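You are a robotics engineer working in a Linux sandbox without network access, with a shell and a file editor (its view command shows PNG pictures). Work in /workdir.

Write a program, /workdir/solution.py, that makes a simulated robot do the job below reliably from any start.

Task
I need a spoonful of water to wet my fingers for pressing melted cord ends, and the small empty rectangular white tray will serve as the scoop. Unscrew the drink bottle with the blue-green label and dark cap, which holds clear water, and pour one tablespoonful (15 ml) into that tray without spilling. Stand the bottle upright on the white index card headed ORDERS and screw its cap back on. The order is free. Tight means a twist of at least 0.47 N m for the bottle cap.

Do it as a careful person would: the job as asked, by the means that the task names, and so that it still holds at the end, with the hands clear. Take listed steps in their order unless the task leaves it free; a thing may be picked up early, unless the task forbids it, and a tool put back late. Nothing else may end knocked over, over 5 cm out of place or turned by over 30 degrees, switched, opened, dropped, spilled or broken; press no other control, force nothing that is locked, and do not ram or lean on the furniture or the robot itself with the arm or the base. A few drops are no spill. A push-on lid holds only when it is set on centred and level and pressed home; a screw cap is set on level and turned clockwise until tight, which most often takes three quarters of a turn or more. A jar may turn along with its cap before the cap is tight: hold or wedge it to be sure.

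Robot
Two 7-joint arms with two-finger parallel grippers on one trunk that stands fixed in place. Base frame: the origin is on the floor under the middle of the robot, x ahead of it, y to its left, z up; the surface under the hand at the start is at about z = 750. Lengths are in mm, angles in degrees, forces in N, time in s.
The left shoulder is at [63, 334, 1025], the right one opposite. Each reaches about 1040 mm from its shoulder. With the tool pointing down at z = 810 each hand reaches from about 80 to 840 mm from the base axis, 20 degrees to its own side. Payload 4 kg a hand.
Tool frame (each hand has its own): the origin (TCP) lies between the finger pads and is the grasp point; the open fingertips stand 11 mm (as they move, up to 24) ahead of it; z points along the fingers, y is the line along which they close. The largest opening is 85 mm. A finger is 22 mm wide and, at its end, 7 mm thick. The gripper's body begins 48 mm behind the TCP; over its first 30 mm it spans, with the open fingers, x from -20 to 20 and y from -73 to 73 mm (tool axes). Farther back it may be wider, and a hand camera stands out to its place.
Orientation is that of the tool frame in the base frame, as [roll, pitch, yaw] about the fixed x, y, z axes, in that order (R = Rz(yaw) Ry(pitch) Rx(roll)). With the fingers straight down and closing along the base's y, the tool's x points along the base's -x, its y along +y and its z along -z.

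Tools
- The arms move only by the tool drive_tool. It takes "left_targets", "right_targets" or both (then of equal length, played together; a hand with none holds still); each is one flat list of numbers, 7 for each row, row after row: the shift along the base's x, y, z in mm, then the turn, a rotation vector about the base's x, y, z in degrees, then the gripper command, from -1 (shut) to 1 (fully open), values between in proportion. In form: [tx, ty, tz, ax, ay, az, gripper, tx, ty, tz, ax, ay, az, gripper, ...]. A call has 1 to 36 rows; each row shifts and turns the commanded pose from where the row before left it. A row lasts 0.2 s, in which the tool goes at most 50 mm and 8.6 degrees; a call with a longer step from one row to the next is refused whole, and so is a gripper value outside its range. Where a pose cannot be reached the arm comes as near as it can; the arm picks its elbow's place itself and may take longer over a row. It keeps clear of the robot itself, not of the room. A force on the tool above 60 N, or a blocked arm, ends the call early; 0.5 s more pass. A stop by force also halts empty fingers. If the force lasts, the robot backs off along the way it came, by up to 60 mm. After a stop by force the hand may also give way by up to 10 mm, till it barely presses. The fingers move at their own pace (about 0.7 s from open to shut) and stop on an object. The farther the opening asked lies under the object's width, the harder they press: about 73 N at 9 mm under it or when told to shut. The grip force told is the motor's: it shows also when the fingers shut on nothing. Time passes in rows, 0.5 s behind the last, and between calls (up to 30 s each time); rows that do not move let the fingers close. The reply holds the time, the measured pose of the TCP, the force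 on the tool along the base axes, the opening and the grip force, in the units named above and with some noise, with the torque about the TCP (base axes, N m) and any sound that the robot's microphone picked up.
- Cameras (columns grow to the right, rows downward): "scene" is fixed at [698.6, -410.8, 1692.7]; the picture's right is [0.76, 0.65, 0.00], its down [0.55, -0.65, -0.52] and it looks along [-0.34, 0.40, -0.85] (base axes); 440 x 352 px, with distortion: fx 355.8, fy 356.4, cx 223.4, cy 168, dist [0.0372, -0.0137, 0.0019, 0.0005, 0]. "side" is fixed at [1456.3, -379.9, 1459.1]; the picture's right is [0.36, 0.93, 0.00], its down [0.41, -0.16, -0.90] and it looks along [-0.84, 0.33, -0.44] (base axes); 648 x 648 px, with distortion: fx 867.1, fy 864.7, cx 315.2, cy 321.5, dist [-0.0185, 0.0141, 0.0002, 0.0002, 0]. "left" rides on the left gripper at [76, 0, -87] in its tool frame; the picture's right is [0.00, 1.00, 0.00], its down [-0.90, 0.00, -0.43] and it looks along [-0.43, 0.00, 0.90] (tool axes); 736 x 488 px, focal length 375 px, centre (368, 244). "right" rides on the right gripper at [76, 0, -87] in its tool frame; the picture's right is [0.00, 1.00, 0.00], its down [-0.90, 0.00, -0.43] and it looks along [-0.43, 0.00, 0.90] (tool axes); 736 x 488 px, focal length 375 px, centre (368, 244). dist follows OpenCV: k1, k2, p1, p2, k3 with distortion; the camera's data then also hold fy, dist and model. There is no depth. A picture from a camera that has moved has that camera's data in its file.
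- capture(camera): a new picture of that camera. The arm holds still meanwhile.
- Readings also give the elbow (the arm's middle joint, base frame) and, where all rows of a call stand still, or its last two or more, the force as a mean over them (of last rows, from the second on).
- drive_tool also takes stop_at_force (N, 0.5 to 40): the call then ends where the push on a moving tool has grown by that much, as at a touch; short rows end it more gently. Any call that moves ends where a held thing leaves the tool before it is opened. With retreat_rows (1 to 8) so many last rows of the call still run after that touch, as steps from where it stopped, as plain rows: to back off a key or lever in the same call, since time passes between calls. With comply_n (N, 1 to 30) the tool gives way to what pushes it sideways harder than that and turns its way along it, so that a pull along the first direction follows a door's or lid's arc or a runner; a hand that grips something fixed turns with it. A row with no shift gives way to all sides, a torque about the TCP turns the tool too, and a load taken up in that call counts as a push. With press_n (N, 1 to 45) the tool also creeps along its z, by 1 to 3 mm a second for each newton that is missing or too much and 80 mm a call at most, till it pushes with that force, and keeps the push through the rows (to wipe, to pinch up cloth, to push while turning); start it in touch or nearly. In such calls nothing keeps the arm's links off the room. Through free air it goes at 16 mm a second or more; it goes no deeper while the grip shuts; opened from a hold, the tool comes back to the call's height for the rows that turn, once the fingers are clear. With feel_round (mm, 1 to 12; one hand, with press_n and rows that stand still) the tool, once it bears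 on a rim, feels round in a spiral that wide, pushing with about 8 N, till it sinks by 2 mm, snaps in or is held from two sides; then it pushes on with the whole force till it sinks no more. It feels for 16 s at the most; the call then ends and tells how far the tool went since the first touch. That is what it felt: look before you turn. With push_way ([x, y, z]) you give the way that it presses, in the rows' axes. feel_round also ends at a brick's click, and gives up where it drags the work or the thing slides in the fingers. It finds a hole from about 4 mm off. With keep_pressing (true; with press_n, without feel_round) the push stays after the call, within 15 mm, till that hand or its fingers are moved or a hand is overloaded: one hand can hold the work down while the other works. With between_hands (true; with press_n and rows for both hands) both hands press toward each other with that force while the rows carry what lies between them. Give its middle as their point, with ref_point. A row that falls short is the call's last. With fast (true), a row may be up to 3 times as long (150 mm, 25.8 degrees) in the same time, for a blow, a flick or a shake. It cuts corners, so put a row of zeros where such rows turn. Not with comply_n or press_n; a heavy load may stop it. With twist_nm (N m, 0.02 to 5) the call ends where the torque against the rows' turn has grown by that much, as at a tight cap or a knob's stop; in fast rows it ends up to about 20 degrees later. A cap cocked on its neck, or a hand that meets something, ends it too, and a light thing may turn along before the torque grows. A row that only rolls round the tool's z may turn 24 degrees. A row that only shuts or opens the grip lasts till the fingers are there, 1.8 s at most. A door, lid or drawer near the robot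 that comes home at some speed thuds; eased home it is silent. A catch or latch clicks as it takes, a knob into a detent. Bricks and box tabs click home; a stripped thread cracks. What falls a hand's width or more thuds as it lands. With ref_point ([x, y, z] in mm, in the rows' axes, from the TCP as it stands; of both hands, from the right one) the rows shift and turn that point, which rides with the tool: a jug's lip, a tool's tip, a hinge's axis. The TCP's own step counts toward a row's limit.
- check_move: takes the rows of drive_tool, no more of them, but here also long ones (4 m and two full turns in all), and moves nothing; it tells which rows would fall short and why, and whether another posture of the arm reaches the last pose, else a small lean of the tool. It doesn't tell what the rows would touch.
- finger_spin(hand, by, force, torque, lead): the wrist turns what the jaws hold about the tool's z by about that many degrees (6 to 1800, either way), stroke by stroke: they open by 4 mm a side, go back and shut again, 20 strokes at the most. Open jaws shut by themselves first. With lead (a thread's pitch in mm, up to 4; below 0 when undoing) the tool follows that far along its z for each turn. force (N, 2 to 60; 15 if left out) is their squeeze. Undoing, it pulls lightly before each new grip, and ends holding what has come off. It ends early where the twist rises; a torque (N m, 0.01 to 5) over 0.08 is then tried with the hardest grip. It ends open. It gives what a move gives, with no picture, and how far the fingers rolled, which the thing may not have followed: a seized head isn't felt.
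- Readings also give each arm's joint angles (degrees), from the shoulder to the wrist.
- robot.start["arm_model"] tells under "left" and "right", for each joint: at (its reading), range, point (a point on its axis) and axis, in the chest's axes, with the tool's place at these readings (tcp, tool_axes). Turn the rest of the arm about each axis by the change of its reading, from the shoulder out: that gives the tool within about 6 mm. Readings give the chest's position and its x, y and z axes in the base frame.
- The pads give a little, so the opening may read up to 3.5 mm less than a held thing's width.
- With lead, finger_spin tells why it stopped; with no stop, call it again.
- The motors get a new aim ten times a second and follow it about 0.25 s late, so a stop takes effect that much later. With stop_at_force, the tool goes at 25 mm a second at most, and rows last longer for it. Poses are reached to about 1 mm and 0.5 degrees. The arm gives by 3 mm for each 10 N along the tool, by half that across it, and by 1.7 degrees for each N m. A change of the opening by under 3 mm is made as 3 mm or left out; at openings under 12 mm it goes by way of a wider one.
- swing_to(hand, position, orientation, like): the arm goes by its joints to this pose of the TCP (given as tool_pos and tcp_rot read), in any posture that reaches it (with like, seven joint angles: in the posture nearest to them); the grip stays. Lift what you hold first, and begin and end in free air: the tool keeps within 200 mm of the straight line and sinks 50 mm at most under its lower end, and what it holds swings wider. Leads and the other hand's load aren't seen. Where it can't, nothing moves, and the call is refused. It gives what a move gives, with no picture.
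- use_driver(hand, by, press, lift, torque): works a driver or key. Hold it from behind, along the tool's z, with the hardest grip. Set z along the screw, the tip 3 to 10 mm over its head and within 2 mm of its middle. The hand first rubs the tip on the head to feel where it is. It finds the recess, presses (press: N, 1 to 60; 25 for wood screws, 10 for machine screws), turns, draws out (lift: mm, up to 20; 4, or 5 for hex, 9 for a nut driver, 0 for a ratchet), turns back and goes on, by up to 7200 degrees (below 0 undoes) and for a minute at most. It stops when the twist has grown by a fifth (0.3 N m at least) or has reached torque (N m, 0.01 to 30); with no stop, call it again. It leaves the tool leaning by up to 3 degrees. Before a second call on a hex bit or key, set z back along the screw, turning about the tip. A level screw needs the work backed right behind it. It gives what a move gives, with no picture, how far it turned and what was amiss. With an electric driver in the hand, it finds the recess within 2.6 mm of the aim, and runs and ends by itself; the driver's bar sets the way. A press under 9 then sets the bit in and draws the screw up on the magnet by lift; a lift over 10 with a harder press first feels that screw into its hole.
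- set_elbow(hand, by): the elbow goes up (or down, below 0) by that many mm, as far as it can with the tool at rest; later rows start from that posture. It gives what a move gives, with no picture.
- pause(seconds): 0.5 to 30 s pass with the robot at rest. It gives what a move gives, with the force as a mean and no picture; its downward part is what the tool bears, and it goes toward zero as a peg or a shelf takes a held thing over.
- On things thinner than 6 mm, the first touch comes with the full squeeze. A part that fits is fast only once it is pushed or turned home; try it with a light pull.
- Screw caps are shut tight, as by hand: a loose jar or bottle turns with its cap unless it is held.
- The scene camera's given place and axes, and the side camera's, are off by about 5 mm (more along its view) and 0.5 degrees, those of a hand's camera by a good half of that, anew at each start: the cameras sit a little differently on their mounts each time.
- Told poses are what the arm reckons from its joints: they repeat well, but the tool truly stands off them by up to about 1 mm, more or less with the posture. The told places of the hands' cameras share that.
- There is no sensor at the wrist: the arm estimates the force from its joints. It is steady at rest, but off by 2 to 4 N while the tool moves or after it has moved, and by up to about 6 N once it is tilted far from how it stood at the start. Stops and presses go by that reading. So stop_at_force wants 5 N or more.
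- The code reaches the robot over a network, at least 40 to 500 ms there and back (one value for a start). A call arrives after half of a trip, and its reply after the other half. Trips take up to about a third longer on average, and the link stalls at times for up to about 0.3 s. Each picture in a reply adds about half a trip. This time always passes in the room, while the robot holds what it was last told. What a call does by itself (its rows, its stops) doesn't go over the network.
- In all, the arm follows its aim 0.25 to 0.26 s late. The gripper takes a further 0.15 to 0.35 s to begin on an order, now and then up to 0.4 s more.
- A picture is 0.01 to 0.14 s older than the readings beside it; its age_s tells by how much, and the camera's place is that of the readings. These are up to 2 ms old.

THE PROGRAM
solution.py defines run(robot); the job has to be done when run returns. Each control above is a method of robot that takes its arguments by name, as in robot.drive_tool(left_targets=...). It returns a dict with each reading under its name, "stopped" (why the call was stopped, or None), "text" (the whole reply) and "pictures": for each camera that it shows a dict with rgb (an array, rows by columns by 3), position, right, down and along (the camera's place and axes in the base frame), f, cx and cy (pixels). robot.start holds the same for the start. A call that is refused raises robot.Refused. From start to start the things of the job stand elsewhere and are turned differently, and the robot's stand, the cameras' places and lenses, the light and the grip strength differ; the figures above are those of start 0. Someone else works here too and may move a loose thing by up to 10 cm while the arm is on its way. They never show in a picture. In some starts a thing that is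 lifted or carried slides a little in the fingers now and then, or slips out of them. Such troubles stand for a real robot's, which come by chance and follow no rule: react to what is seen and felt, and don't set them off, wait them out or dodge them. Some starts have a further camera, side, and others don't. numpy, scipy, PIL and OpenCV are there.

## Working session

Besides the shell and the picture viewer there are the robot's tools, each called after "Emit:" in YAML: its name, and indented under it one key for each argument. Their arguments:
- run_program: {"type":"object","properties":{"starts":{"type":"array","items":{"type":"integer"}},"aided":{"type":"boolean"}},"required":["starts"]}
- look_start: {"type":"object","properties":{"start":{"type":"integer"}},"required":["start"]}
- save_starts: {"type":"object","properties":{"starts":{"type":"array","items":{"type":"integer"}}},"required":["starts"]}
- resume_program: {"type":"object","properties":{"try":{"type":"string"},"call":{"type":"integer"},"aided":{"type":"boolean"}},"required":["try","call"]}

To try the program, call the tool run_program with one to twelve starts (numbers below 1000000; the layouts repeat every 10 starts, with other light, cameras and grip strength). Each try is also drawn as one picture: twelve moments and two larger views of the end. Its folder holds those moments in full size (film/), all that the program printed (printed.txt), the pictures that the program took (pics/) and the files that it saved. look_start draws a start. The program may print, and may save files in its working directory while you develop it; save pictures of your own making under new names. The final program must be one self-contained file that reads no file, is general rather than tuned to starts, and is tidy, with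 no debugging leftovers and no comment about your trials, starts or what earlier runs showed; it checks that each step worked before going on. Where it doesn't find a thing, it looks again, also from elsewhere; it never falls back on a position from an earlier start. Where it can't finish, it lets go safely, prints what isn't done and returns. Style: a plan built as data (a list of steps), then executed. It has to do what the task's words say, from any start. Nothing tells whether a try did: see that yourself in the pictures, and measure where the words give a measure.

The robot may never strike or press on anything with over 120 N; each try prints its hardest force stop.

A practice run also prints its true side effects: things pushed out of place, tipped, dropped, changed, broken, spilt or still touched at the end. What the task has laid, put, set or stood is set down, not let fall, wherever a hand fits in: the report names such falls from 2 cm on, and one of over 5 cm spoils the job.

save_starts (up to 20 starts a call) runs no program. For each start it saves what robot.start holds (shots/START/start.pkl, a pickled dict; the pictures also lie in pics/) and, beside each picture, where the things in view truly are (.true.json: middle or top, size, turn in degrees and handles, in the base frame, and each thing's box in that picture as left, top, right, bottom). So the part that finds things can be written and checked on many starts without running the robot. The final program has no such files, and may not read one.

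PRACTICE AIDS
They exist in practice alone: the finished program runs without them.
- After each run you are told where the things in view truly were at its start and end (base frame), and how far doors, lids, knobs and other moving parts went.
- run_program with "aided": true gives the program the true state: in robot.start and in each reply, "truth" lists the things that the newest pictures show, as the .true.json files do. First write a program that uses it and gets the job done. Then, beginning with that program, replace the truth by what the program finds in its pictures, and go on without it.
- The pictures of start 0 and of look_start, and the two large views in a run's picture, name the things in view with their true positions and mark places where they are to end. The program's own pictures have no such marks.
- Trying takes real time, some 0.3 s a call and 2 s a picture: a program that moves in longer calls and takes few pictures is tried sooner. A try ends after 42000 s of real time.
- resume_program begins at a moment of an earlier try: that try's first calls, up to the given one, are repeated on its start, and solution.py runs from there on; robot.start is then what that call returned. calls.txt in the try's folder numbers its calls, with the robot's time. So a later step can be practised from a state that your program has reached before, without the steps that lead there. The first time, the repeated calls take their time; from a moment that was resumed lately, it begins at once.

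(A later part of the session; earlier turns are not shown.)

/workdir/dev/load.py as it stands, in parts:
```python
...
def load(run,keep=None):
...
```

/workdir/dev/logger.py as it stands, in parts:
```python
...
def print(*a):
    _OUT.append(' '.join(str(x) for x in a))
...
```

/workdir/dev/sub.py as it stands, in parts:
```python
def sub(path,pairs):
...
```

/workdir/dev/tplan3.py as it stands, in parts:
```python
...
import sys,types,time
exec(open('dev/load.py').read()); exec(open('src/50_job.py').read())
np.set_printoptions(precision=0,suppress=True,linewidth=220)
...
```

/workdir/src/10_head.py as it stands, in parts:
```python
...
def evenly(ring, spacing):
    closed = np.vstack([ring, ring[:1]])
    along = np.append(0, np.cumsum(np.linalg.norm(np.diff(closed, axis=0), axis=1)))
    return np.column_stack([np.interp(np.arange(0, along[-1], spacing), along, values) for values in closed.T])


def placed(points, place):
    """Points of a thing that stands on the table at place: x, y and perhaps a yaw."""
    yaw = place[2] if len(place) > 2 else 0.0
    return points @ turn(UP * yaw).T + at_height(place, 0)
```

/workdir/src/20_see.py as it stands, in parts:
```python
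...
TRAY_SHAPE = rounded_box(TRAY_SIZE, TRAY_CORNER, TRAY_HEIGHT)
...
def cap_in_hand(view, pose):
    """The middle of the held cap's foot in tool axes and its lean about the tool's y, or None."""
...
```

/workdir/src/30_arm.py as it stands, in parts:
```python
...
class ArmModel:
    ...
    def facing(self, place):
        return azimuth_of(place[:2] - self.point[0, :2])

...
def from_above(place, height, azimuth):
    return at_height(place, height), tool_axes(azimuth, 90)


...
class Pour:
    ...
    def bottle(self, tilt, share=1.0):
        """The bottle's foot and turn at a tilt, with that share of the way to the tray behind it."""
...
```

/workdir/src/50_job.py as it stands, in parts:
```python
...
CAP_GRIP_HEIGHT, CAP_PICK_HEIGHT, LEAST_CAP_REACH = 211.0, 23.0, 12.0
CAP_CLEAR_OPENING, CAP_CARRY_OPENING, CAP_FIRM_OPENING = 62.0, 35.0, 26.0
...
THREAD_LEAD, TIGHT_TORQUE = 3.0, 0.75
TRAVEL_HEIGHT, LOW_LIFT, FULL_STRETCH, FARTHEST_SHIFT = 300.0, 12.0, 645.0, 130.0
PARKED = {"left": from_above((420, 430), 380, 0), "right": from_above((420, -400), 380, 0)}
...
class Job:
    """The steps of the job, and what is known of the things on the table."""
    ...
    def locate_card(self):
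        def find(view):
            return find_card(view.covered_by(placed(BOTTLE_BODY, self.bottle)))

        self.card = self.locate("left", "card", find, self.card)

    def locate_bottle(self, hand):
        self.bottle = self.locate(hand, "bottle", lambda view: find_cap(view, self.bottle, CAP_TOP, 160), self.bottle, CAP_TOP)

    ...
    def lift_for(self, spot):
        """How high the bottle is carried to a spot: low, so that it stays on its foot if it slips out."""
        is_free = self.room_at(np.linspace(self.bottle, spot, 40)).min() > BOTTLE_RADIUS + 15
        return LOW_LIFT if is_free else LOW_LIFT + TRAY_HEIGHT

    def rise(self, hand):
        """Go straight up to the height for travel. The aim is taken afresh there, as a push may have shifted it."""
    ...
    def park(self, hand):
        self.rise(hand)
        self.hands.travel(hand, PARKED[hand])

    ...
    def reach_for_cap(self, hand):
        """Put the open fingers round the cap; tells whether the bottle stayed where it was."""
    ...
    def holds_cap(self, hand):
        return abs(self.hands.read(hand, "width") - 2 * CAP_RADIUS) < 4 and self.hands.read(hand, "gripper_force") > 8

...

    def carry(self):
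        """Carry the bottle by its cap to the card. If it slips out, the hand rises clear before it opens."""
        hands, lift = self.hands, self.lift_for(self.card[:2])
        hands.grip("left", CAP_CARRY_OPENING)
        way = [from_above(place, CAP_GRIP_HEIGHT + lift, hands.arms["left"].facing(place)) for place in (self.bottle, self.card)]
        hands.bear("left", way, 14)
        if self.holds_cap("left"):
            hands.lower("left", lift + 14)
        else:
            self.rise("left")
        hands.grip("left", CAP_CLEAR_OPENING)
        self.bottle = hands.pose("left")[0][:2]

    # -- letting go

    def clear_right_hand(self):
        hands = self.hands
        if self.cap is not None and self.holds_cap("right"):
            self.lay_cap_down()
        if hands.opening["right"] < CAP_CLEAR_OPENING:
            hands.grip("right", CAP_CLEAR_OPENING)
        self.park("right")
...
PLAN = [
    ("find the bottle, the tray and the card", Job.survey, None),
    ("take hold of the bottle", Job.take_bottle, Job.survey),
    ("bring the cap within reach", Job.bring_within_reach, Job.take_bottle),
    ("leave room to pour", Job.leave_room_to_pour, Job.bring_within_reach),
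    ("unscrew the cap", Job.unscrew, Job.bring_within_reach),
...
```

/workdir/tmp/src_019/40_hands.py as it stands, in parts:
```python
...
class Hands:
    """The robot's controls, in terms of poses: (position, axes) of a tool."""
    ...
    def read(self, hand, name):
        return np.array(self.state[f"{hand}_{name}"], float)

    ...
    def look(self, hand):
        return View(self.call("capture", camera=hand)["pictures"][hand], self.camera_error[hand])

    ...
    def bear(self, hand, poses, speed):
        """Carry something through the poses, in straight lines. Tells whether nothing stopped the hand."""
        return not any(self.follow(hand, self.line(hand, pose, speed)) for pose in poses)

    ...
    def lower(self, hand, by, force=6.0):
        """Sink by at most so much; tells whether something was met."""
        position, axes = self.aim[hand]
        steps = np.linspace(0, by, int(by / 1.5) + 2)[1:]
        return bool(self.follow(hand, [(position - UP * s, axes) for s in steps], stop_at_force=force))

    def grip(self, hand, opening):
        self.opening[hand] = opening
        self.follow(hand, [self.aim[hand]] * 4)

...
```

```bash
cd /workdir && sed -n 290,520p src/20_see.py; cat dev/load.py; ls runs | grep -E '^01[23]'
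```

```text
        shift, support = fit_arc(view, lambda by: rim + by @ np.eye(3)[:free], np.zeros(free),
                                 lambda log: -tealness(log)[..., None], reaches)
        middle = middle + shift @ np.eye(3)[:free]
    return middle if support > 0.6 and abs(middle[2] - TABLE - LABEL_FOOT) < 8 else None


def water_in_bottle(view, label):
    """The millilitres in the standing bottle, by how far the water's far edge lies under the label, or None."""
    def edge(height, span):
        return label + (height - LABEL_FOOT) * UP + LABEL_RADIUS * far_side(view, label, span)

    heights = np.arange(20, 60, 0.25)
    profile = water_marks(view.sample(view.project(np.array([edge(height, 60) for height in heights]))))
    rises = ndimage.gaussian_filter1d(-profile, 3, axis=0, order=1).clip(0).sum(axis=-1)
    guess = heights[np.argmax(np.percentile(rises, 30, axis=1))]
    (height,), support = fit_arc(view, lambda values: edge(values[0], 40), [guess], water_marks, (3, 2, 2))
    return np.interp(height, WATER_HEIGHTS, WATER_ML) if support > 0.4 else None


def slid_in_fingers(before, now):
    """Whether the held bottle's label has shifted or changed between two views of the holding hand's camera."""
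    def pattern(view):
        grey = view.log.mean(axis=-1)
        return np.clip(cv2.GaussianBlur(grey, (0, 0), 1.5) - cv2.GaussianBlur(grey, (0, 0), 5), -0.1, 0.1)

    old, new, reach, shifts, likeness = pattern(before), pattern(now), 35, [], 0.0
    for top in (200, 330):
        fit = cv2.matchTemplate(new[top - reach:top + 115 + reach, 290:450], old[top:top + 115, 300:440], cv2.TM_CCOEFF_NORMED)
        shifts.append(abs(np.argmax(fit.max(axis=1)) - reach))
        likeness = max(likeness, fit.max())
    return max(shifts) > 7 or likeness < 0.42


def cap_edges(view, top, axes):
    """The changes of colour across the rim of a cap's top and across the near side of its foot.
    The third of the axes points from the top to the foot."""
    rim = UNIT_CIRCLE @ axes.T
    sight = view.origin - top
    distance = np.linalg.norm(sight)
    near = rim[np.argsort(rim @ sight)[-20:]] if np.linalg.norm(sight @ axes[:, :2]) > 0.35 * distance else rim[:0]
    edges = top + np.vstack([rim * (CAP_RADIUS - 0.3), near * CAP_RADIUS + axes[:, 2] * CAP_HEIGHT])
    across = np.vstack([rim, near]) * 1.6 * distance / view.focal
    inner, outer = view.sample(view.project(np.array([edges - across, edges + across])))
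    return np.linalg.norm(inner - outer, axis=-1) + 2 * abs(blueness(inner - outer))


def fit_cap(view, guess, level):
    """The place of a cap whose top lies at level, or a little higher, and the share of its edges that show."""
    def fit(height):
        def edges(place):
            return cap_edges(view, at_height(place, height), tool_axes(0, 90))

        def cost(place):
            return -np.tanh(edges(place) / 1.2).mean()

        best = polish(cost, min((guess + (x, y) for x in range(-4, 5) for y in range(-4, 5)), key=cost), [1, 1])
        return best.fun + 0.005 * (height - level), best.x, float(np.mean(edges(best.x) > 0.7))

    return min(map(fit, (level, level + 3)), key=lambda found: found[0])[1:]


def cap_in_hand(view, pose):
    """The middle of the held cap's foot in tool axes and its lean about the tool's y, or None."""
    def edges(trial):
        return cap_edges(view, pose[0] + pose[1] @ trial[:3], pose[1] @ turn([0, trial[3], 0]))

    def cost(trial):
        return -np.tanh(edges(trial) / 0.6).mean() + 2e-4 * trial[3] ** 2

    trials = [np.array([x, y, z, 0.0]) for x in range(-12, 13) for y in (-1, 0, 1) for z in range(-16, 17)]
    best = min((polish(cost, trial, [1, 0.5, 1, 4]) for trial in sorted(trials, key=cost)[:6]),
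               key=lambda result: result.fun).x
    lean = best[3] * (abs(best[3]) > 3)
    return (best[:3] + turn([0, lean, 0])[:, 2] * CAP_HEIGHT, lean) if np.mean(edges(best) > 0.25) > 0.8 else None


def outline_votes(view, grid, ring, quality, yaws):
    """For each yaw, a map of how well edges in the view follow a level ring at each grid point."""
    step = grid[1, 0, 0] - grid[0, 0, 0]
    pixels = view.project(grid + UP * ring[0, 2])
    slope = np.stack(np.gradient(cv2.GaussianBlur(quality(view.sample(pixels)), (0, 0), 1.0)))
    slope *= view.unhidden(pixels) / (np.linalg.norm(slope, axis=0) + 0.05)
    points = evenly(ring, 1.0)
    inward = np.cross(UP, np.roll(points, -1, axis=0) - points) / len(points)
    half = int(np.linalg.norm(ring[:, :2], axis=1).max() / step) + 2
    votes = []
    for yaw in yaws:
        cells = np.rint(points @ turn(UP * yaw).T / step).astype(int) + half
        kernels = np.zeros((2 * half + 1, 2 * half + 1, 3), np.float32)
        np.add.at(kernels, (cells[:, 0], cells[:, 1]), inward @ turn(UP * yaw).T)
        votes.append(sum(cv2.filter2D(slope[k].astype(np.float32), -1, kernels[..., k].copy(),
                                      borderType=cv2.BORDER_CONSTANT) for k in (0, 1)))
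    return np.array(votes)


def best_places(votes, grid, yaws, count):
    score = votes.max(axis=0)
    for _ in range(count):
        i, j = np.unravel_index(np.argmax(score), score.shape)
        yield np.append(grid[i, j, :2], yaws[np.argmax(votes[:, i, j])])
        score[max(i - 10, 0):i + 11, max(j - 10, 0):j + 11] = -1


WORK_AREA = table_grid((160, -560), (780, 660), 2.0)


def find_flat(view, ring, fit):
    """The place of the tray or the card in a view, or None."""
    yaws = np.arange(0, 180, 5)
    votes = outline_votes(view, WORK_AREA, ring, whiteness, yaws)
    place, support = max((fit(view, guess) for guess in best_places(votes, WORK_AREA, yaws, 3)),
                         key=lambda found: found[1])
    return place if support > 0.68 else None


def find_tray(view):
    return find_flat(view, TRAY_SHAPE, fit_tray)


def find_card(view):
    return find_flat(view, CARD_SHAPE, fit_card)


def wood_colour(view):
    pixels = view.project(WORK_AREA[::4, ::4])
    return np.median(view.sample(pixels)[view.unhidden(pixels)], axis=0)


def blue_caps(view, level, least=0.75):
    """The places of the blue caps in a view whose tops lie at level, the clearest first."""
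    wood = wood_colour(view)
    votes = outline_votes(view, WORK_AREA, circle(CAP_RADIUS - 0.3, level - 0.3), blueness, [0])
    fits = [fit_cap(view, guess[:2], level) for guess in best_places(votes, WORK_AREA, [0], 3)]
    for place, support in sorted(fits, key=lambda fit: -fit[1]):
        top = np.median(view.sample(view.project(placed(circle(13, level), place))), axis=0) - wood
        if support > least and blueness(top) > 0.4 and top[0] < 0.2:
            yield place


def find_cap(view, near, level, within):
    """The place of the cap near where it was last seen, or None."""
    return next((place for place in blue_caps(view, level) if np.linalg.norm(place - near) < within), None)


def check_cap(view, guess, level):
    """The place of the cap, if it is about where it was, or None. It may lie in the hand's shadow."""
    return next((place for place in blue_caps(view, level, 0.45) if np.linalg.norm(place - guess) < 8), None)


def find_bottle(view):
    """The place of the upright bottle with a blue cap over a teal label, or None."""
    band = np.vstack([circle(LABEL_RADIUS, LABEL_FOOT + k) for k in (1, 4)])
    for place in blue_caps(view, CAP_TOP):
        if np.percentile(tealness(view.sample(view.project(placed(band, place))) - wood_colour(view)), 85) > 0.36:
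            return place
    return None


def strange_counts(views, grid):
    """For each point, how many views show something else than bare wood there, and how many show wood."""
    odd, bare = np.zeros(grid.shape[:2]), np.zeros(grid.shape[:2])
    for view in views:
        pixels = view.project(grid)
        change = view.sample(pixels) - wood_colour(view)
        strange = (change.mean(axis=-1) < -0.55) | (abs(blueness(change)) > 0.45) | (abs(greenness(change)) > 0.24)
        odd += view.unhidden(pixels) & strange
        bare += view.unhidden(pixels) & ~strange
    return odd, bare


def find_clutter(views, known):
    """The spots where other things stand (no view shows wood there, 45 mm up), and those where long flat
    things such as cords lie (most views show no wood there). The known things, as (shape, place), are left out."""
    for view in views:
        for shape, place in known:
            view.covered_by(placed(shape * [1.2, 1.2, 1.02], place))
    coarse = WORK_AREA[::3, ::3]
    odd, bare = strange_counts(views, coarse + UP * 45)
    standing = ndimage.binary_opening((odd >= 2) & (bare == 0), np.ones((3, 3)))
    odd, bare = strange_counts(views, WORK_AREA + UP * 3)
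    patches = ndimage.label(ndimage.maximum_filter((odd >= 2) & (odd > bare), 3))[0]
    lengths = np.array([0] + [max(patches[box].shape) for box in ndimage.find_objects(patches)])
    flat = lengths[patches[::3, ::3]] > 21
    return coarse[standing][:, :2], coarse[flat & ~standing][:, :2]


def litter_near(view, spot, within):
    """The points round a spot where the view shows something else than bare wood."""
    grid = table_grid(spot - within, spot + within, 2.0)
    odd = strange_counts([view], grid + UP * 3)[0] > 0
    return grid[odd][:, :2]


class Puddle:
    """Finds the water in the tray by comparing a view with an earlier one from the same place."""

    FLOOR = 2.5

    def __init__(self, tray, before):
        grid = table_grid((-90, -75), (90, 75), 0.5) - UP * (TABLE - self.FLOOR)
        self.points = placed(grid, tray)
        self.floor, self.around = self.outside_rim(grid) < -4, self.outside_rim(grid) > 8
        eye = (before.origin - at_height(tray, 0)) @ turn(UP * tray[2])
        sight_lines = grid + (eye - grid) * (TRAY_HEIGHT - self.FLOOR) / (eye[2] - self.FLOOR)
        seen = (self.outside_rim(grid) < -6) & (self.outside_rim(sight_lines) < -5)
        self.nearest_seen = tuple(ndimage.distance_transform_edt(~seen, return_indices=True)[1])
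        self.before = self.flat(before)

    @staticmethod
    def outside_rim(points):
        beyond = abs(points[..., :2]) - np.array(TRAY_SIZE) / 2 + TRAY_CORNER
        return np.linalg.norm(np.maximum(beyond, 0), axis=-1) + np.minimum(beyond.max(axis=-1), 0) - TRAY_CORNER

    def flat(self, view):
        return cv2.GaussianBlur(view.sample(view.project(self.points), view.rgb), (0, 0), 2.5) + 1

    def wet(self, view):
        now = self.flat(view)
        light = self.before.mean(axis=-1)
        gain = np.median((now / self.before)[self.around & (light > np.median(light[self.around]))])
        ceiling = 252 * min(gain, 1)
        change = np.log(np.minimum(now, ceiling) / np.minimum(self.before * gain, ceiling))
        cyan = change[..., 1:].mean(axis=-1) - change[..., 0]
        wet = np.hypot(np.maximum(cyan, 0) / 0.02, change.mean(axis=-1) / 0.07) > 1
        wet = ndimage.binary_closing(ndimage.binary_opening(wet, np.ones((5, 5))), np.ones((7, 7)))
        return wet[self.nearest_seen] & self.floor

    def share(self, view):
        """The share of the floor that has become wet."""
        return self.wet(view).sum() / self.floor.sum()

import pickle,glob,sys,numpy as np
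sys.path.insert(0,'/workdir/dev')
from mont import mont
for f in sorted(glob.glob('/workdir/src/[1-4]*.py')): exec(compile(open(f).read(),f,'exec'))
import os
def load(run,keep=None):
    d=glob.glob('/workdir/runs/%s'%run)[0]
    L=[p for f in sorted(glob.glob(d+'/log*.pkl')) for p in pickle.load(open(f,'rb'))]
    for p in L:
        if np.ndim(p['rgb'])<3: p['rgb']=cv2.imdecode(p['rgb'],1)
    f=d+'/err.pkl'
    if os.path.exists(f): E=pickle.load(open(f,'rb'))
    else:
        E=mounting_errors([(p['cam'],View(p)) for p in L[:8]]); pickle.dump(E,open(f,'wb'))
    if keep: L=[p for p in L if keep(p)]
    for p in L:
        p['v']=View(p,E[p['cam']])
        p['pose']={h:(np.array(p['read'][h+'_tool_pos']),Rotation.from_euler('xyz',p['read'][h+'_tcp_rot'],True).as_matrix()) for h in HANDS}
    try:
        C={n:o for n,_,_,o in pickle.load(open(d+'/calls.pkl','rb'))}
        for p in L:
            T={}
            for t in C.get(p['n'],p['read']).get('truth',[]):
                if 'centre' in t and t['centre'][0]<800: T.setdefault(t['name'],t)
            p['T']=T
    except Exception as e: print(e)
    return L
def draw(v,pts,im,s=1,col=(0,0,255),org=(0,0)):
    for q in v.project(pts): cv2.circle(im,tuple(np.round(((q-org+0.5)*s-0.5)*8).astype(int)),6,col,-1,cv2.LINE_AA,3)
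012_start51
012_start73
012_start77
013_start51
013_start77
```

```bash
cd /workdir && cat dev/mont.py; cat > tmp/lc.py <<'E'
exec(open('/workdir/dev/load.py').read())
ims=[]
for run in ('012_start51','012_start73','012_start77','013_start51','013_start77'):
    L=load(run)
    S=[p for p in L if p['cam']=='left' and 38<p['read']['left_width']<44]
    print(run,len(L),len(S))
    for p in S:
        b=p['T'].get('sports drink bottle')
        if b is None: continue
        P=p['pose']['left']
        r=cap_in_hand(p['v'],P)
        print(p['n'],np.round((np.array(b['centre'])-P[0])@P[1],1),b['tilt'],r and (np.round(r[0],1),round(r[1],1)))
    ims+= [p['rgb'] for p in S[:2]]
cv2.imwrite('/workdir/tmp/lc.png',np.vstack([np.hstack(ims[k:k+2]) for k in range(0,min(len(ims),4),2)])[...,::-1])
E
python3 tmp/lc.py 2>&1 | tail -90
```

```text
import sys, cv2, numpy as np
def mont(files, out, cols=3, w=520, labels=None):
    ims=[]
    for i,f in enumerate(files):
        im=cv2.imread(f) if isinstance(f,str) else f
        im=cv2.resize(im,(w,int(im.shape[0]*w/im.shape[1])),interpolation=cv2.INTER_AREA if im.shape[1]>w else cv2.INTER_CUBIC)
        lab=labels[i] if labels else (f[-28:] if isinstance(f,str) else str(i))
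        cv2.putText(im,str(lab),(4,14),0,0.45,(0,255,255),1)
        ims.append(im)
    h=max(i.shape[0] for i in ims)
    rows=(len(ims)+cols-1)//cols
    M=np.zeros((rows*h,cols*w,3),np.uint8)
    for i,im in enumerate(ims): M[(i//cols)*h:(i//cols)*h+im.shape[0],(i%cols)*w:(i%cols+1)*w]=im
    cv2.imwrite(out,M)
if __name__=='__main__':
    mont(sys.argv[4:],sys.argv[1],int(sys.argv[2]),int(sys.argv[3]))
50 [ -2.    0.4 108.8] 0 (array([-1.9,  0.5, 21. ]), np.float64(-0.0))
65 [ -0.8  -0.2 109.1] 0 (array([-1.9,  0.7, 21.5]), np.float64(-0.0))
67 [ -0.4  -0.  109.4] 0 (array([-2.1,  0.4, 21.3]), np.float64(-0.0))
69 [-2.000e-01  1.000e-01  1.094e+02] 0 (array([-1.8,  0.4, 22. ]), np.float64(-0.0))
84 [1.000e-01 1.000e-01 1.068e+02] 0 (array([-0.4,  0.2, 19.4]), np.float64(-0.0))
86 [-5.000e-01 -1.000e-01  1.064e+02] 0 (array([-0.7,  0.5, 19.3]), np.float64(-0.0))
88 [  0.3   0.2 106.6] 0 (array([-0.5,  0.6, 19.4]), np.float64(-0.0))
102 [ -1.5   0.2 109.1] 0 (array([-2.6,  0.7, 22.2]), np.float64(-0.0))
104 [ -1.5  -0.6 109.5] 1 (array([-2.7,  0.2, 22. ]), np.float64(-0.0))
106 [ -1.1  -0.3 108.7] 1 (array([-2.7,  0.7, 22.4]), np.float64(-0.0))
118 [3.000e-01 1.000e-01 1.067e+02] 0 (array([ 0.1,  0.5, 19. ]), np.float64(-0.0))
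120 [ 0.000e+00 -1.000e-01  1.065e+02] 0 (array([-0.1,  0.7, 19.1]), np.float64(-0.0))
122 [  0.7  -0.8 106.8] 0 (array([ 0.5,  0.4, 19. ]), np.float64(-0.0))
136 [ -1.7   0.4 109.1] 0 (array([-2.5,  0.8, 22.3]), np.float64(-0.0))
138 [ -1.9  -0.5 109. ] 0 (array([-3.2,  0.7, 22.6]), np.float64(-0.0))
140 [ -2.3  -0.4 109.8] 0 (array([-3.1,  0.3, 22.5]), np.float64(-0.0))
155 [  0.9   0.4 107.2] 0 (array([-0.1,  0.7, 19.7]), np.float64(-0.0))
157 [1.100e+00 1.000e-01 1.065e+02] 0 (array([ 0.1,  0.6, 19.5]), np.float64(-0.0))
159 [  0.7   0.5 106.8] 0 (array([ 0.3,  0.8, 19.6]), np.float64(-0.0))
171 [ -2.   -0.3 109.1] 0 (array([-3. ,  0.4, 22.1]), np.float64(-0.0))
173 [ -2.    0.3 109.5] 0 (array([-3.2,  0.6, 21.5]), np.float64(-0.0))
175 [ -2.6  -0.2 109.7] 0 (array([-3. ,  0.7, 22.3]), np.float64(-0.0))
190 [  1.6   0.4 108.1] 0 (array([-0.2,  0.9, 20.5]), np.float64(-0.0))
192 [  0.9   0.7 107.4] 1 (array([ 0.3,  0.5, 20.1]), np.float64(-0.0))
194 [  0.6   0.3 108. ] 0 (array([ 0.3,  0.3, 20.3]), np.float64(-0.0))
012_start77 78 22
27 [ -1.4  -0.3 109.3] 0 (array([-1.8,  0.5, 20.9]), np.float64(-0.0))
45 [ -0.7   0.2 109.2] 0 (array([-1.4,  0.9, 20.5]), np.float64(-0.0))
47 [-6.000e-01 -1.000e-01  1.089e+02] 1 (array([-1.1,  0.4, 21.1]), np.float64(-0.0))
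49 [-2.000e-01  1.000e-01  1.081e+02] 1 (array([-1. ,  0.4, 20.4]), np.float64(-0.0))
62 [-1.80e+00 -1.00e-01  1.09e+02] 0 (array([-2.3,  0.4, 20.7]), np.float64(-0.0))
64 [ -1.6  -0.5 108.4] 0 (array([-3.8,  0.6, 20.9]), np.float64(0.0))
66 [ -1.7  -0.4 108.3] 0 (array([-3.4,  0.3, 20.8]), np.float64(0.0))
80 [ 1.200e+00 -1.000e-01  1.073e+02] 0 (array([-0.5,  0.4, 19.1]), np.float64(0.0))
82 [  0.2  -0.4 106.5] 1 (array([-0.3,  0.2, 19.5]), np.float64(-0.0))
84 [  0.7  -0.5 107.4] 1 (array([ 0.1,  0.4, 19.2]), np.float64(-0.0))
99 [ -0.8  -0.4 108.9] 0 (array([-0.7,  0.1, 20.4]), np.float64(-0.0))
117 [ -1.   -0.3 109.5] 0 (array([-0.6,  0.4, 21. ]), np.float64(-0.0))
136 [ -1.1   0.4 108.9] 0 (array([-0.9,  0.4, 20.8]), np.float64(-0.0))
138 [-9.000e-01  1.000e-01  1.092e+02] 0 (array([-2.1,  0.5, 21.1]), np.float64(0.0))
140 [ -1.4  -0.3 108.9] 0 (array([-2.5,  0.6, 20.7]), np.float64(0.0))
153 [  1.3   0.6 107.1] 0 (array([-0.5,  0.7, 18.7]), np.float64(0.0))
170 [  1.2  -0.7 107.1] 0 (array([ 0.2,  0.7, 17.3]), np.float64(0.0))
172 [  0.6   0.  106.7] 0 (array([-0.3,  0.6, 18.8]), np.float64(0.0))
174 [6.00e-01 1.00e-01 1.06e+02] 0 (array([-0.2,  0.3, 17.9]), np.float64(0.0))
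187 [  1.    0.2 107.3] 0 (array([-0.1,  0.7, 18.9]), np.float64(0.0))
189 [  1.   -0.  107.1] 0 (array([ 1.3,  0.8, 18.2]), np.float64(-0.0))
191 [  2.2   0.2 106.8] 0 (array([ 1.3,  0.4, 18.5]), np.float64(-0.0))
013_start51 99 20
26 [ -1.    1.2 109.4] 0 (array([-0.9, -0.2, 23.5]), np.float64(-0.0))
46 [-9.000e-01  1.000e-01  1.094e+02] 0 (array([-0.6, -0.2, 23.2]), np.float64(-0.0))
69 [ -0.7   0.9 109.5] 0 (array([-0.6, -0.5, 23.8]), np.float64(-0.0))
91 [ -0.7   0.5 109.3] 0 (array([-1.1, -0.6, 23.3]), np.float64(-0.0))
111 [  0.2   0.3 109.1] 0 (array([ 0.1, -0.6, 23.6]), np.float64(-0.0))
131 [ -1.1   1.2 108.6] 0 (array([-0.9, -0.4, 23.1]), np.float64(-0.0))
154 [  0.5   0.6 109.2] 0 (array([-0.3, -0.5, 23.5]), np.float64(-0.0))
176 [  0.9   0.8 109.2] 0 (array([ 0.3, -0.4, 23.1]), np.float64(-0.0))
196 [ -0.6   0.2 109. ] 0 (array([-0.8, -0.7, 22.8]), np.float64(-0.0))
216 [ -0.7   0.2 109.3] 0 (array([-0.1, -0.5, 23.4]), np.float64(-0.0))
239 [ -0.5   0.5 109.4] 0 (array([-0.7, -0.3, 23.9]), np.float64(-0.0))
261 [ -0.3   0.5 109.3] 0 (array([-0.4, -0.2, 23.2]), np.float64(-0.0))
281 [ -0.8   1.  109.1] 0 (array([-0.6, -0.4, 23. ]), np.float64(-0.0))
301 [ -0.6  -0.4 109.3] 0 (array([-0.8, -0.4, 23.5]), np.float64(-0.0))
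324 [ -0.2   0.4 109.3] 0 (array([-0.2, -0.5, 23.5]), np.float64(-0.0))
346 [  0.7   1.1 108.9] 0 (array([-0.3, -0.3, 23.2]), np.float64(-0.0))
366 [-5.000e-01  1.000e-01  1.091e+02] 0 (array([-1.5, -0.5, 22.9]), np.float64(-0.0))
386 [-2.00e-01 -1.00e-01  1.09e+02] 0 (array([ 0.1, -0.4, 22.7]), np.float64(-0.0))
409 [1.000e-01 6.000e-01 1.095e+02] 0 (array([-0.3, -0.3, 23.8]), np.float64(-0.0))
431 [4.000e-01 1.000e-01 1.092e+02] 0 (array([-0.4, -0.5, 23.5]), np.float64(-0.0))
013_start77 100 20
26 [ -0.5  -0.3 109. ] 0 (array([-2.4,  0. , 21.2]), np.float64(-0.0))
46 [ -0.3  -0.3 108.6] 0 (array([-2.3, -0. , 20.3]), np.float64(0.0))
69 [  1.3  -0.7 109.2] 0 (array([-0.9,  0.3, 20.6]), np.float64(0.0))
91 [ 8.000e-01 -1.000e-01  1.091e+02] 0 (array([-0.9,  0.4, 20.6]), np.float64(0.0))
111 [  0.6  -0.2 108.4] 0 (array([-1.1,  0.3, 20.9]), np.float64(0.0))
131 [ 1.000e-01 -1.000e-01  1.081e+02] 0 (array([-0.2,  0.5, 20.1]), np.float64(-0.0))
154 [ 1.00e-01 -0.00e+00  1.09e+02] 0 (array([-1.6,  0.1, 20.7]), np.float64(0.0))
176 [ 1.000e-01 -7.000e-01  1.089e+02] 0 (array([-1.3,  0.3, 20.4]), np.float64(0.0))
196 [  1.1  -0.8 108.4] 0 (array([-1.1,  0.1, 20.5]), np.float64(0.0))
216 [  0.3  -0.4 108.4] 0 (array([-1.1,  0.6, 20.8]), np.float64(0.0))
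239 [ -0.8  -0.2 109.1] 0 (array([-2.4,  0.5, 20.9]), np.float64(0.0))
261 [ -0.2   0.6 109. ] 0 (array([-0.3,  0.9, 19.6]), np.float64(0.0))
281 [  1.4   0.6 108.4] 0 (array([-0.4,  0.4, 19.3]), np.float64(0.0))
301 [ -0.9   0.4 109.6] 0 (array([-1.9,  0.2, 21.4]), np.float64(0.0))
324 [ -0.5   0.9 109.1] 0 (array([-0.8,  0.7, 20.6]), np.float64(-0.0))
346 [  1.   -1.5 107.7] 1 (array([ 1.6,  0.4, 19.5]), np.float64(-3.1))
368 [  1.4  -0.3 109. ] 0 (array([-0.7,  0.4, 20.4]), np.float64(0.0))
388 [  0.5  -0.4 109.1] 0 (array([-1.5,  0.1, 20.7]), np.float64(0.0))
411 [ -0.3  -0.6 108.7] 0 (array([-2. ,  0.3, 20.4]), np.float64(0.0))
433 [ -0.6   0.4 109.2] 0 (array([-1.5,  0.2, 20.8]), np.float64(0.0))
```

```bash
cd /workdir && cat > tmp/ways.py <<'E'
exec(open('/workdir/dev/load.py').read())
for k in range(10):
    C=pickle.load(open('/workdir/runs/019_start12%d/calls.pkl'%k,'rb'))
    T={}
    for n,name,kw,o in C[:14]:
        for t in o.get('truth',[]):
            if 'centre' in t and t['centre'][0]<800: T.setdefault(t['name'],t)
    b=np.array(T['sports drink bottle']['centre'][:2]); c=np.array(T['index card']['centre'][:2])
    tr=[t for n,t in T.items() if 'tray' in n][0]
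    pl=np.array([*tr['centre'][:2],tr['yaw']])
    pts=placed(evenly(TRAY_SHAPE,5),pl)[:,:2]
    way=np.linspace(b,c,60)
    d=spatial.distance.cdist(way,pts).min(axis=1)
    oth={n:int(np.linalg.norm(way-np.array(t['centre'][:2]),axis=1).min()) for n,t in T.items() if n not in('sports drink bottle','index card') and 'tray' not in n}
    print(k,b,c,np.round(pl),'start %.0f min %.0f end %.0f'%(d[0],d.min(),d[-1]),sorted(oth.items(),key=lambda x:x[1])[:4])
E
python3 tmp/ways.py
```

```text
0 [522. -91.] [421. 361.] [ 499. -247. -153.] start 96 min 96 end 557 [('bottle cap', 0), ('paracord offcut', 185), ('pepper dial', 210), ('shaker lid', 211)]
1 [520.  50.] [452. 343.] [ 332. -115.  159.] start 191 min 191 end 428 [('bottle cap', 0), ('paracord', 110), ('paracord offcut', 141), ('pepper dial', 171)]
2 [501.  56.] [416. 293.] [423. -96.  31.] start 102 min 102 end 328 [('bottle cap', 0), ('paracord', 90), ('pepper dial', 161), ('shaker lid', 162)]
3 [490. -19.] [370. 280.] [ 295. -270.   64.] start 254 min 254 end 488 [('bottle cap', 0), ('paracord', 128), ('pepper dial', 202), ('shaker lid', 203)]
4 [532. -56.] [367.  30.] [ 515. -226.  -42.] start 108 min 108 end 229 [('bottle cap', 0), ('paracord', 146), ('salt dial', 233), ('shaker lid', 239)]
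5 [ 511. -101.] [420. 321.] [ 468. -304. -166.] start 150 min 150 end 579 [('bottle cap', 0), ('paracord offcut', 142), ('shaker lid', 162), ('pepper dial', 162)]
6 [496. 129.] [310. 253.] [282. -16.   3.] start 190 min 174 end 225 [('bottle cap', 0), ('paracord', 87), ('pepper dial', 141), ('shaker lid', 142)]
7 [540. 141.] [415. 443.] [378.  26. 139.] start 151 min 151 end 355 [('bottle cap', 0), ('paracord', 90), ('shaker lid', 162), ('pepper dial', 162)]
8 [542. -49.] [459. 321.] [ 333. -198. -173.] start 188 min 188 end 478 [('bottle cap', 0), ('paracord', 108), ('paracord offcut', 149), ('shaker lid', 171)]
9 [494.  22.] [286.  25.] [ 474. -124.   72.] start 85 min 80 end 186 [('bottle cap', 0), ('paracord', 118), ('salt shaker', 205), ('salt dial', 206)]
```

```bash
cd /workdir && cp -r src tmp/src_020 && cat dev/sub.py && python3 - <<'E'
import sys; sys.path.insert(0,'dev')
from sub import sub
s=open('src/50_job.py').read()
a=s.index('    def carry(self):'); b=s.index('    # -- letting go')
s=s[:a]+'''    def cap_depth(self):
        """How far ahead of the left hand's grasp point the cap's foot is seen, or NaN."""
        held = cap_in_hand(self.hands.look("left"), self.hands.pose("left"))
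        return np.nan if held is None else held[0][2]

    def carry(self):
        """Carry the bottle by its cap to the card, with a look after each short leg. Where it has slid down,
        it is set down before its foot sweeps anything along. If it slips out, the hand rises clear before it opens."""
        hands, lift = self.hands, self.lift_for(self.card[:2])
        hands.grip("left", CAP_CARRY_OPENING)
        as_gripped = self.cap_depth()
        for place in np.linspace(self.bottle, self.card[:2], int(np.linalg.norm(self.card[:2] - self.bottle) / LEG) + 2):
            pose = from_above(place, CAP_GRIP_HEIGHT + lift, hands.arms["left"].facing(place))
            if not hands.bear("left", [pose], 10) or self.cap_depth() - as_gripped > LOW_LIFT / 2:
                break
        if self.holds_cap("left"):
            hands.lower("left", lift + 14)
        else:
            self.rise("left")
        hands.grip("left", CAP_CLEAR_OPENING)
        self.bottle = hands.pose("left")[0][:2]

'''+s[b:]
s=s.replace("TRAVEL_HEIGHT, LOW_LIFT, FULL_STRETCH, FARTHEST_SHIFT = 300.0, 12.0, 645.0, 130.0","TRAVEL_HEIGHT, LOW_LIFT, LEG, FULL_STRETCH, FARTHEST_SHIFT = 300.0, 12.0, 25.0, 645.0, 130.0")
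open('src/50_job.py','w').write(s)
sub('src/20_see.py',[("for z in range(-16, 17)]","for z in range(-16, 23)]")])
E
cat > dev/carry2.py <<'E'

_cd=Job.cap_depth
def _cd2(self):
    r=_cd(self); H=self.hands; T={t['name']:t for t in _LASTTRUTH[0] if 'centre' in t and t['centre'][0]<800}; P=H.pose('left'); b=T.get('sports drink bottle')
    print('  depth %.1f'%r,'true %.1f tilt %d'%(((np.array(b['centre'])-P[0])@P[1])[2]-87,b['tilt']) if b else '')
    return r
Job.cap_depth=_cd2
_LASTTRUTH=[[]]
_call=Hands.call
def _call2(self,name,**k):
    r=_call(self,name,**k); _LASTTRUTH[0]=r.get('truth',[]); return r
Hands.call=_call2
def _exp(self):
    H=self.hands
    self.park('right'); home=self.bottle.copy(); card=self.card.copy()
    def tr(tag):
        T={t['name']:t for t in _LASTTRUTH[0] if 'centre' in t and t['centre'][0]<800}
        print(tag,[(n[:5],T[n]['centre'],T[n]['tilt'],T[n]['yaw']) for n in ('sports drink bottle','index card') if n in T])
    for k in range(5):
        for _ in range(8):
            if k%2==0: self.locate_card()
            else: self.card=np.array([*home,0.])
            self.locate_bottle('left'); tr('at %d'%k)
            if np.linalg.norm(self.bottle-self.card[:2])<10: break
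            if self.reach_for_cap('left'): self.carry()
        if k%2==0: card=self.card.copy()
        else: self.card=card
PLAN[:]=PLAN[:1]+[('exp',_exp,Job.survey)]+PLAN[-2:]
E
dev/build.sh dev/carry2.py dev/logger.py
```

```text
def sub(path,pairs):
    s=open(path).read()
    for a,b in pairs:
        if isinstance(a,tuple):
            i=s.index(a[0]); j=s.index(a[1],i) if a[1] else len(s); s=s[:i]+b+s[j:]
        else:
            assert a in s,a; s=s.replace(a,b)
    open(path,'w').write(s)
```

Emit:
run_program:
  starts: [111,93,120,51,77]
  aided: true

```text
start 111: the program ran to its end; ended at 370 s after 232 calls; force stops 0; side effects: none; picture: runs/021_start111/film.png
truly, at the start (base frame, mm): sports drink bottle middle [520.0, 50.0, 852.0], turned -57.0 degrees; bead tray middle [332.0, -115.0, 759.0], turned 159.0 degrees; index card middle [452.0, 343.0, 751.0], turned -115.0 degrees; bottle cap middle [520.0, 50.0, 950.0], turned -57.0 degrees; paracord middle [630.0, 53.0, 753.0]
truly, at the end (base frame, mm): sports drink bottle middle [452.0, 341.0, 854.0], turned -25.0 degrees; bead tray middle [332.0, -115.0, 759.0], turned 159.0 degrees; index card middle [452.0, 343.0, 751.0], turned -115.0 degrees; bottle cap middle [452.0, 341.0, 952.0], turned -25.0 degrees; paracord offcut middle [566.0, 426.0, 752.0]; paracord offcut middle [571.0, -556.0, 752.0]; paracord middle [653.0, -415.0, 753.0]
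truly, parts that move: pepper dial turns from 0 (shut) to 90 (open) degrees: 90 at the start, 90 to 90 on the way, 90 at the end; salt dial turns from 0 (shut) to 90 (open) degrees: 0 at the start, 0 to 0 on the way, 0 at the end; left sunglasses arm turns from 0 (shut) to 82 (open) degrees: -0 at the start, -0 to -0 on the way, -0 at the end; right sunglasses arm turns from 0 (shut) to 90 (open) degrees: 0 at the start, 0 to 0 on the way, 0 at the end; green plunger slides from 0 (shut) to 4 (open) mm: -0 at the start, -0 to -0 on the way, -0 at the end

start 93: the program ran to its end; ended at 330 s after 254 calls; force stops 0; side effects: none; picture: runs/021_start93/film.png
truly, at the start (base frame, mm): sports drink bottle middle [490.0, -19.0, 852.0], turned 40.0 degrees; bead tray middle [295.0, -270.0, 759.0], turned 64.0 degrees; index card middle [370.0, 280.0, 751.0], turned -89.0 degrees; bottle cap middle [490.0, -19.0, 950.0], turned 40.0 degrees; shaker lid middle [627.0, 185.0, 831.0], turned -52.0 degrees; pepper dial middle [626.0, 186.0, 830.0], turned to 90.0 degrees (shut 0.0, open 90.0); shaker lid middle [656.0, 148.0, 831.0], turned -70.0 degrees; salt dial middle [657.0, 148.0, 830.0], turned to 0.0 degrees (shut 0.0, open 90.0); pepper shaker middle [627.0, 185.0, 791.0], turned -52.0 degrees; paracord middle [580.0, 103.0, 753.0]; salt shaker middle [656.0, 148.0, 791.0], turned -70.0 degrees; left sunglasses arm middle [696.0, -24.0, 773.0], turned to -0.0 degrees (shut 0.0, open 82.0)
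truly, at the end (base frame, mm): sports drink bottle middle [368.0, 282.0, 854.0], turned 71.0 degrees; bead tray middle [295.0, -270.0, 759.0], turned 64.0 degrees; index card middle [370.0, 280.0, 751.0], turned -89.0 degrees; bottle cap middle [368.0, 282.0, 952.0], turned 71.0 degrees; paracord offcut middle [521.0, -506.0, 752.0]; paracord middle [603.0, -365.0, 753.0]
truly, parts that move: pepper dial turns from 0 (shut) to 90 (open) degrees: 90 at the start, 90 to 90 on the way, 90 at the end; salt dial turns from 0 (shut) to 90 (open) degrees: 0 at the start, 0 to 0 on the way, 0 at the end; left sunglasses arm turns from 0 (shut) to 82 (open) degrees: -0 at the start, -0 to -0 on the way, -0 at the end; right sunglasses arm turns from 0 (shut) to 90 (open) degrees: 0 at the start, 0 to 0 on the way, 0 at the end

start 120: the program ran to its end; ended at 418 s after 342 calls; force stops 0; side effects: none; picture: runs/021_start120/film.png
truly, at the start (base frame, mm): sports drink bottle middle [522.0, -91.0, 852.0], turned 133.0 degrees; bead tray middle [499.0, -247.0, 759.0], turned -153.0 degrees; index card middle [421.0, 361.0, 751.0], turned -162.0 degrees; bottle cap middle [522.0, -91.0, 950.0], turned 133.0 degrees; shaker lid middle [677.0, 185.0, 831.0], turned -52.0 degrees; pepper dial middle [676.0, 186.0, 830.0], turned to 90.0 degrees (shut 0.0, open 90.0); shaker lid middle [706.0, 148.0, 831.0], turned -70.0 degrees; salt dial middle [707.0, 148.0, 830.0], turned to 0.0 degrees (shut 0.0, open 90.0); pepper shaker middle [677.0, 185.0, 791.0], turned -52.0 degrees; paracord middle [630.0, 103.0, 753.0]; salt shaker middle [706.0, 148.0, 791.0], turned -70.0 degrees; paracord middle [653.0, -365.0, 753.0]
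truly, at the end (base frame, mm): sports drink bottle middle [421.0, 363.0, 854.0], turned -173.0 degrees; bead tray middle [499.0, -247.0, 759.0], turned -153.0 degrees; index card middle [419.0, 363.0, 751.0], turned -160.0 degrees; bottle cap middle [421.0, 363.0, 952.0], turned -173.0 degrees; paracord offcut middle [566.0, 476.0, 752.0]; paracord offcut middle [571.0, -506.0, 752.0]; paracord middle [653.0, -365.0, 753.0]
truly, parts that move: pepper dial turns from 0 (shut) to 90 (open) degrees: 90 at the start, 90 to 90 on the way, 90 at the end; salt dial turns from 0 (shut) to 90 (open) degrees: 0 at the start, 0 to 0 on the way, 0 at the end; left sunglasses arm turns from 0 (shut) to 82 (open) degrees: -0 at the start, -0 to -0 on the way, -0 at the end; right sunglasses arm turns from 0 (shut) to 90 (open) degrees: 0 at the start, 0 to 0 on the way, 0 at the end; green plunger slides from 0 (shut) to 4 (open) mm: -0 at the start, -0 to -0 on the way, -0 at the end

start 51: the program ran to its end; ended at 311 s after 237 calls; force stops 0; side effects: none; picture: runs/021_start51/film.png
truly, at the start (base frame, mm): sports drink bottle middle [520.0, 50.0, 852.0], turned -57.0 degrees; bead tray middle [332.0, -115.0, 759.0], turned 159.0 degrees; index card middle [452.0, 343.0, 751.0], turned -115.0 degrees; bottle cap middle [520.0, 50.0, 950.0], turned -57.0 degrees; shaker lid middle [677.0, 135.0, 831.0], turned -52.0 degrees; shaker lid middle [706.0, 98.0, 831.0], turned -70.0 degrees; pepper dial middle [676.0, 136.0, 830.0], turned to 90.0 degrees (shut 0.0, open 90.0); salt dial middle [707.0, 98.0, 830.0], turned to 0.0 degrees (shut 0.0, open 90.0); paracord middle [630.0, 53.0, 753.0]
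truly, at the end (base frame, mm): sports drink bottle middle [448.0, 341.0, 854.0], turned -24.0 degrees; bead tray middle [332.0, -115.0, 759.0], turned 159.0 degrees; index card middle [452.0, 343.0, 751.0], turned -115.0 degrees; bottle cap middle [448.0, 341.0, 952.0], turned -24.0 degrees; paracord offcut middle [566.0, 426.0, 752.0]; paracord offcut middle [571.0, -556.0, 752.0]; paracord middle [653.0, -415.0, 753.0]
truly, parts that move: pepper dial turns from 0 (shut) to 90 (open) degrees: 90 at the start, 90 to 90 on the way, 90 at the end; salt dial turns from 0 (shut) to 90 (open) degrees: 0 at the start, 0 to 0 on the way, 0 at the end; left sunglasses arm turns from 0 (shut) to 82 (open) degrees: -0 at the start, -0 to -0 on the way, -0 at the end; right sunglasses arm turns from 0 (shut) to 90 (open) degrees: 0 at the start, 0 to 0 on the way, 0 at the end; green plunger slides from 0 (shut) to 4 (open) mm: -0 at the start, -0 to -0 on the way, -0 at the end

start 77: the program ran to its end; ended at 488 s after 300 calls; force stops 0; side effects: none; picture: runs/021_start77/film.png
truly, at the start (base frame, mm): sports drink bottle middle [540.0, 141.0, 852.0], turned 52.0 degrees; bead tray middle [378.0, 26.0, 759.0], turned 139.0 degrees; index card middle [415.0, 443.0, 751.0], turned -133.0 degrees; bottle cap middle [540.0, 141.0, 950.0], turned 52.0 degrees
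truly, at the end (base frame, mm): sports drink bottle middle [420.0, 444.0, 854.0], turned 85.0 degrees; bead tray middle [378.0, 26.0, 759.0], turned 139.0 degrees; index card middle [415.0, 444.0, 751.0], turned -133.0 degrees; bottle cap middle [420.0, 444.0, 952.0], turned 85.0 degrees; paracord offcut middle [571.0, -456.0, 752.0]; paracord offcut middle [566.0, 526.0, 752.0]; shaker lid middle [677.0, 235.0, 831.0], turned -52.0 degrees; pepper dial middle [676.0, 236.0, 830.0], turned to 90.0 degrees (shut 0.0, open 90.0)
truly, parts that move: pepper dial turns from 0 (shut) to 90 (open) degrees: 90 at the start, 90 to 90 on the way, 90 at the end; salt dial turns from 0 (shut) to 90 (open) degrees: 0 at the start, 0 to 0 on the way, 0 at the end; left sunglasses arm turns from 0 (shut) to 82 (open) degrees: -0 at the start, -0 to -0 on the way, -0 at the end; right sunglasses arm turns from 0 (shut) to 90 (open) degrees: 0 at the start, 0 to 0 on the way, 0 at the end
```

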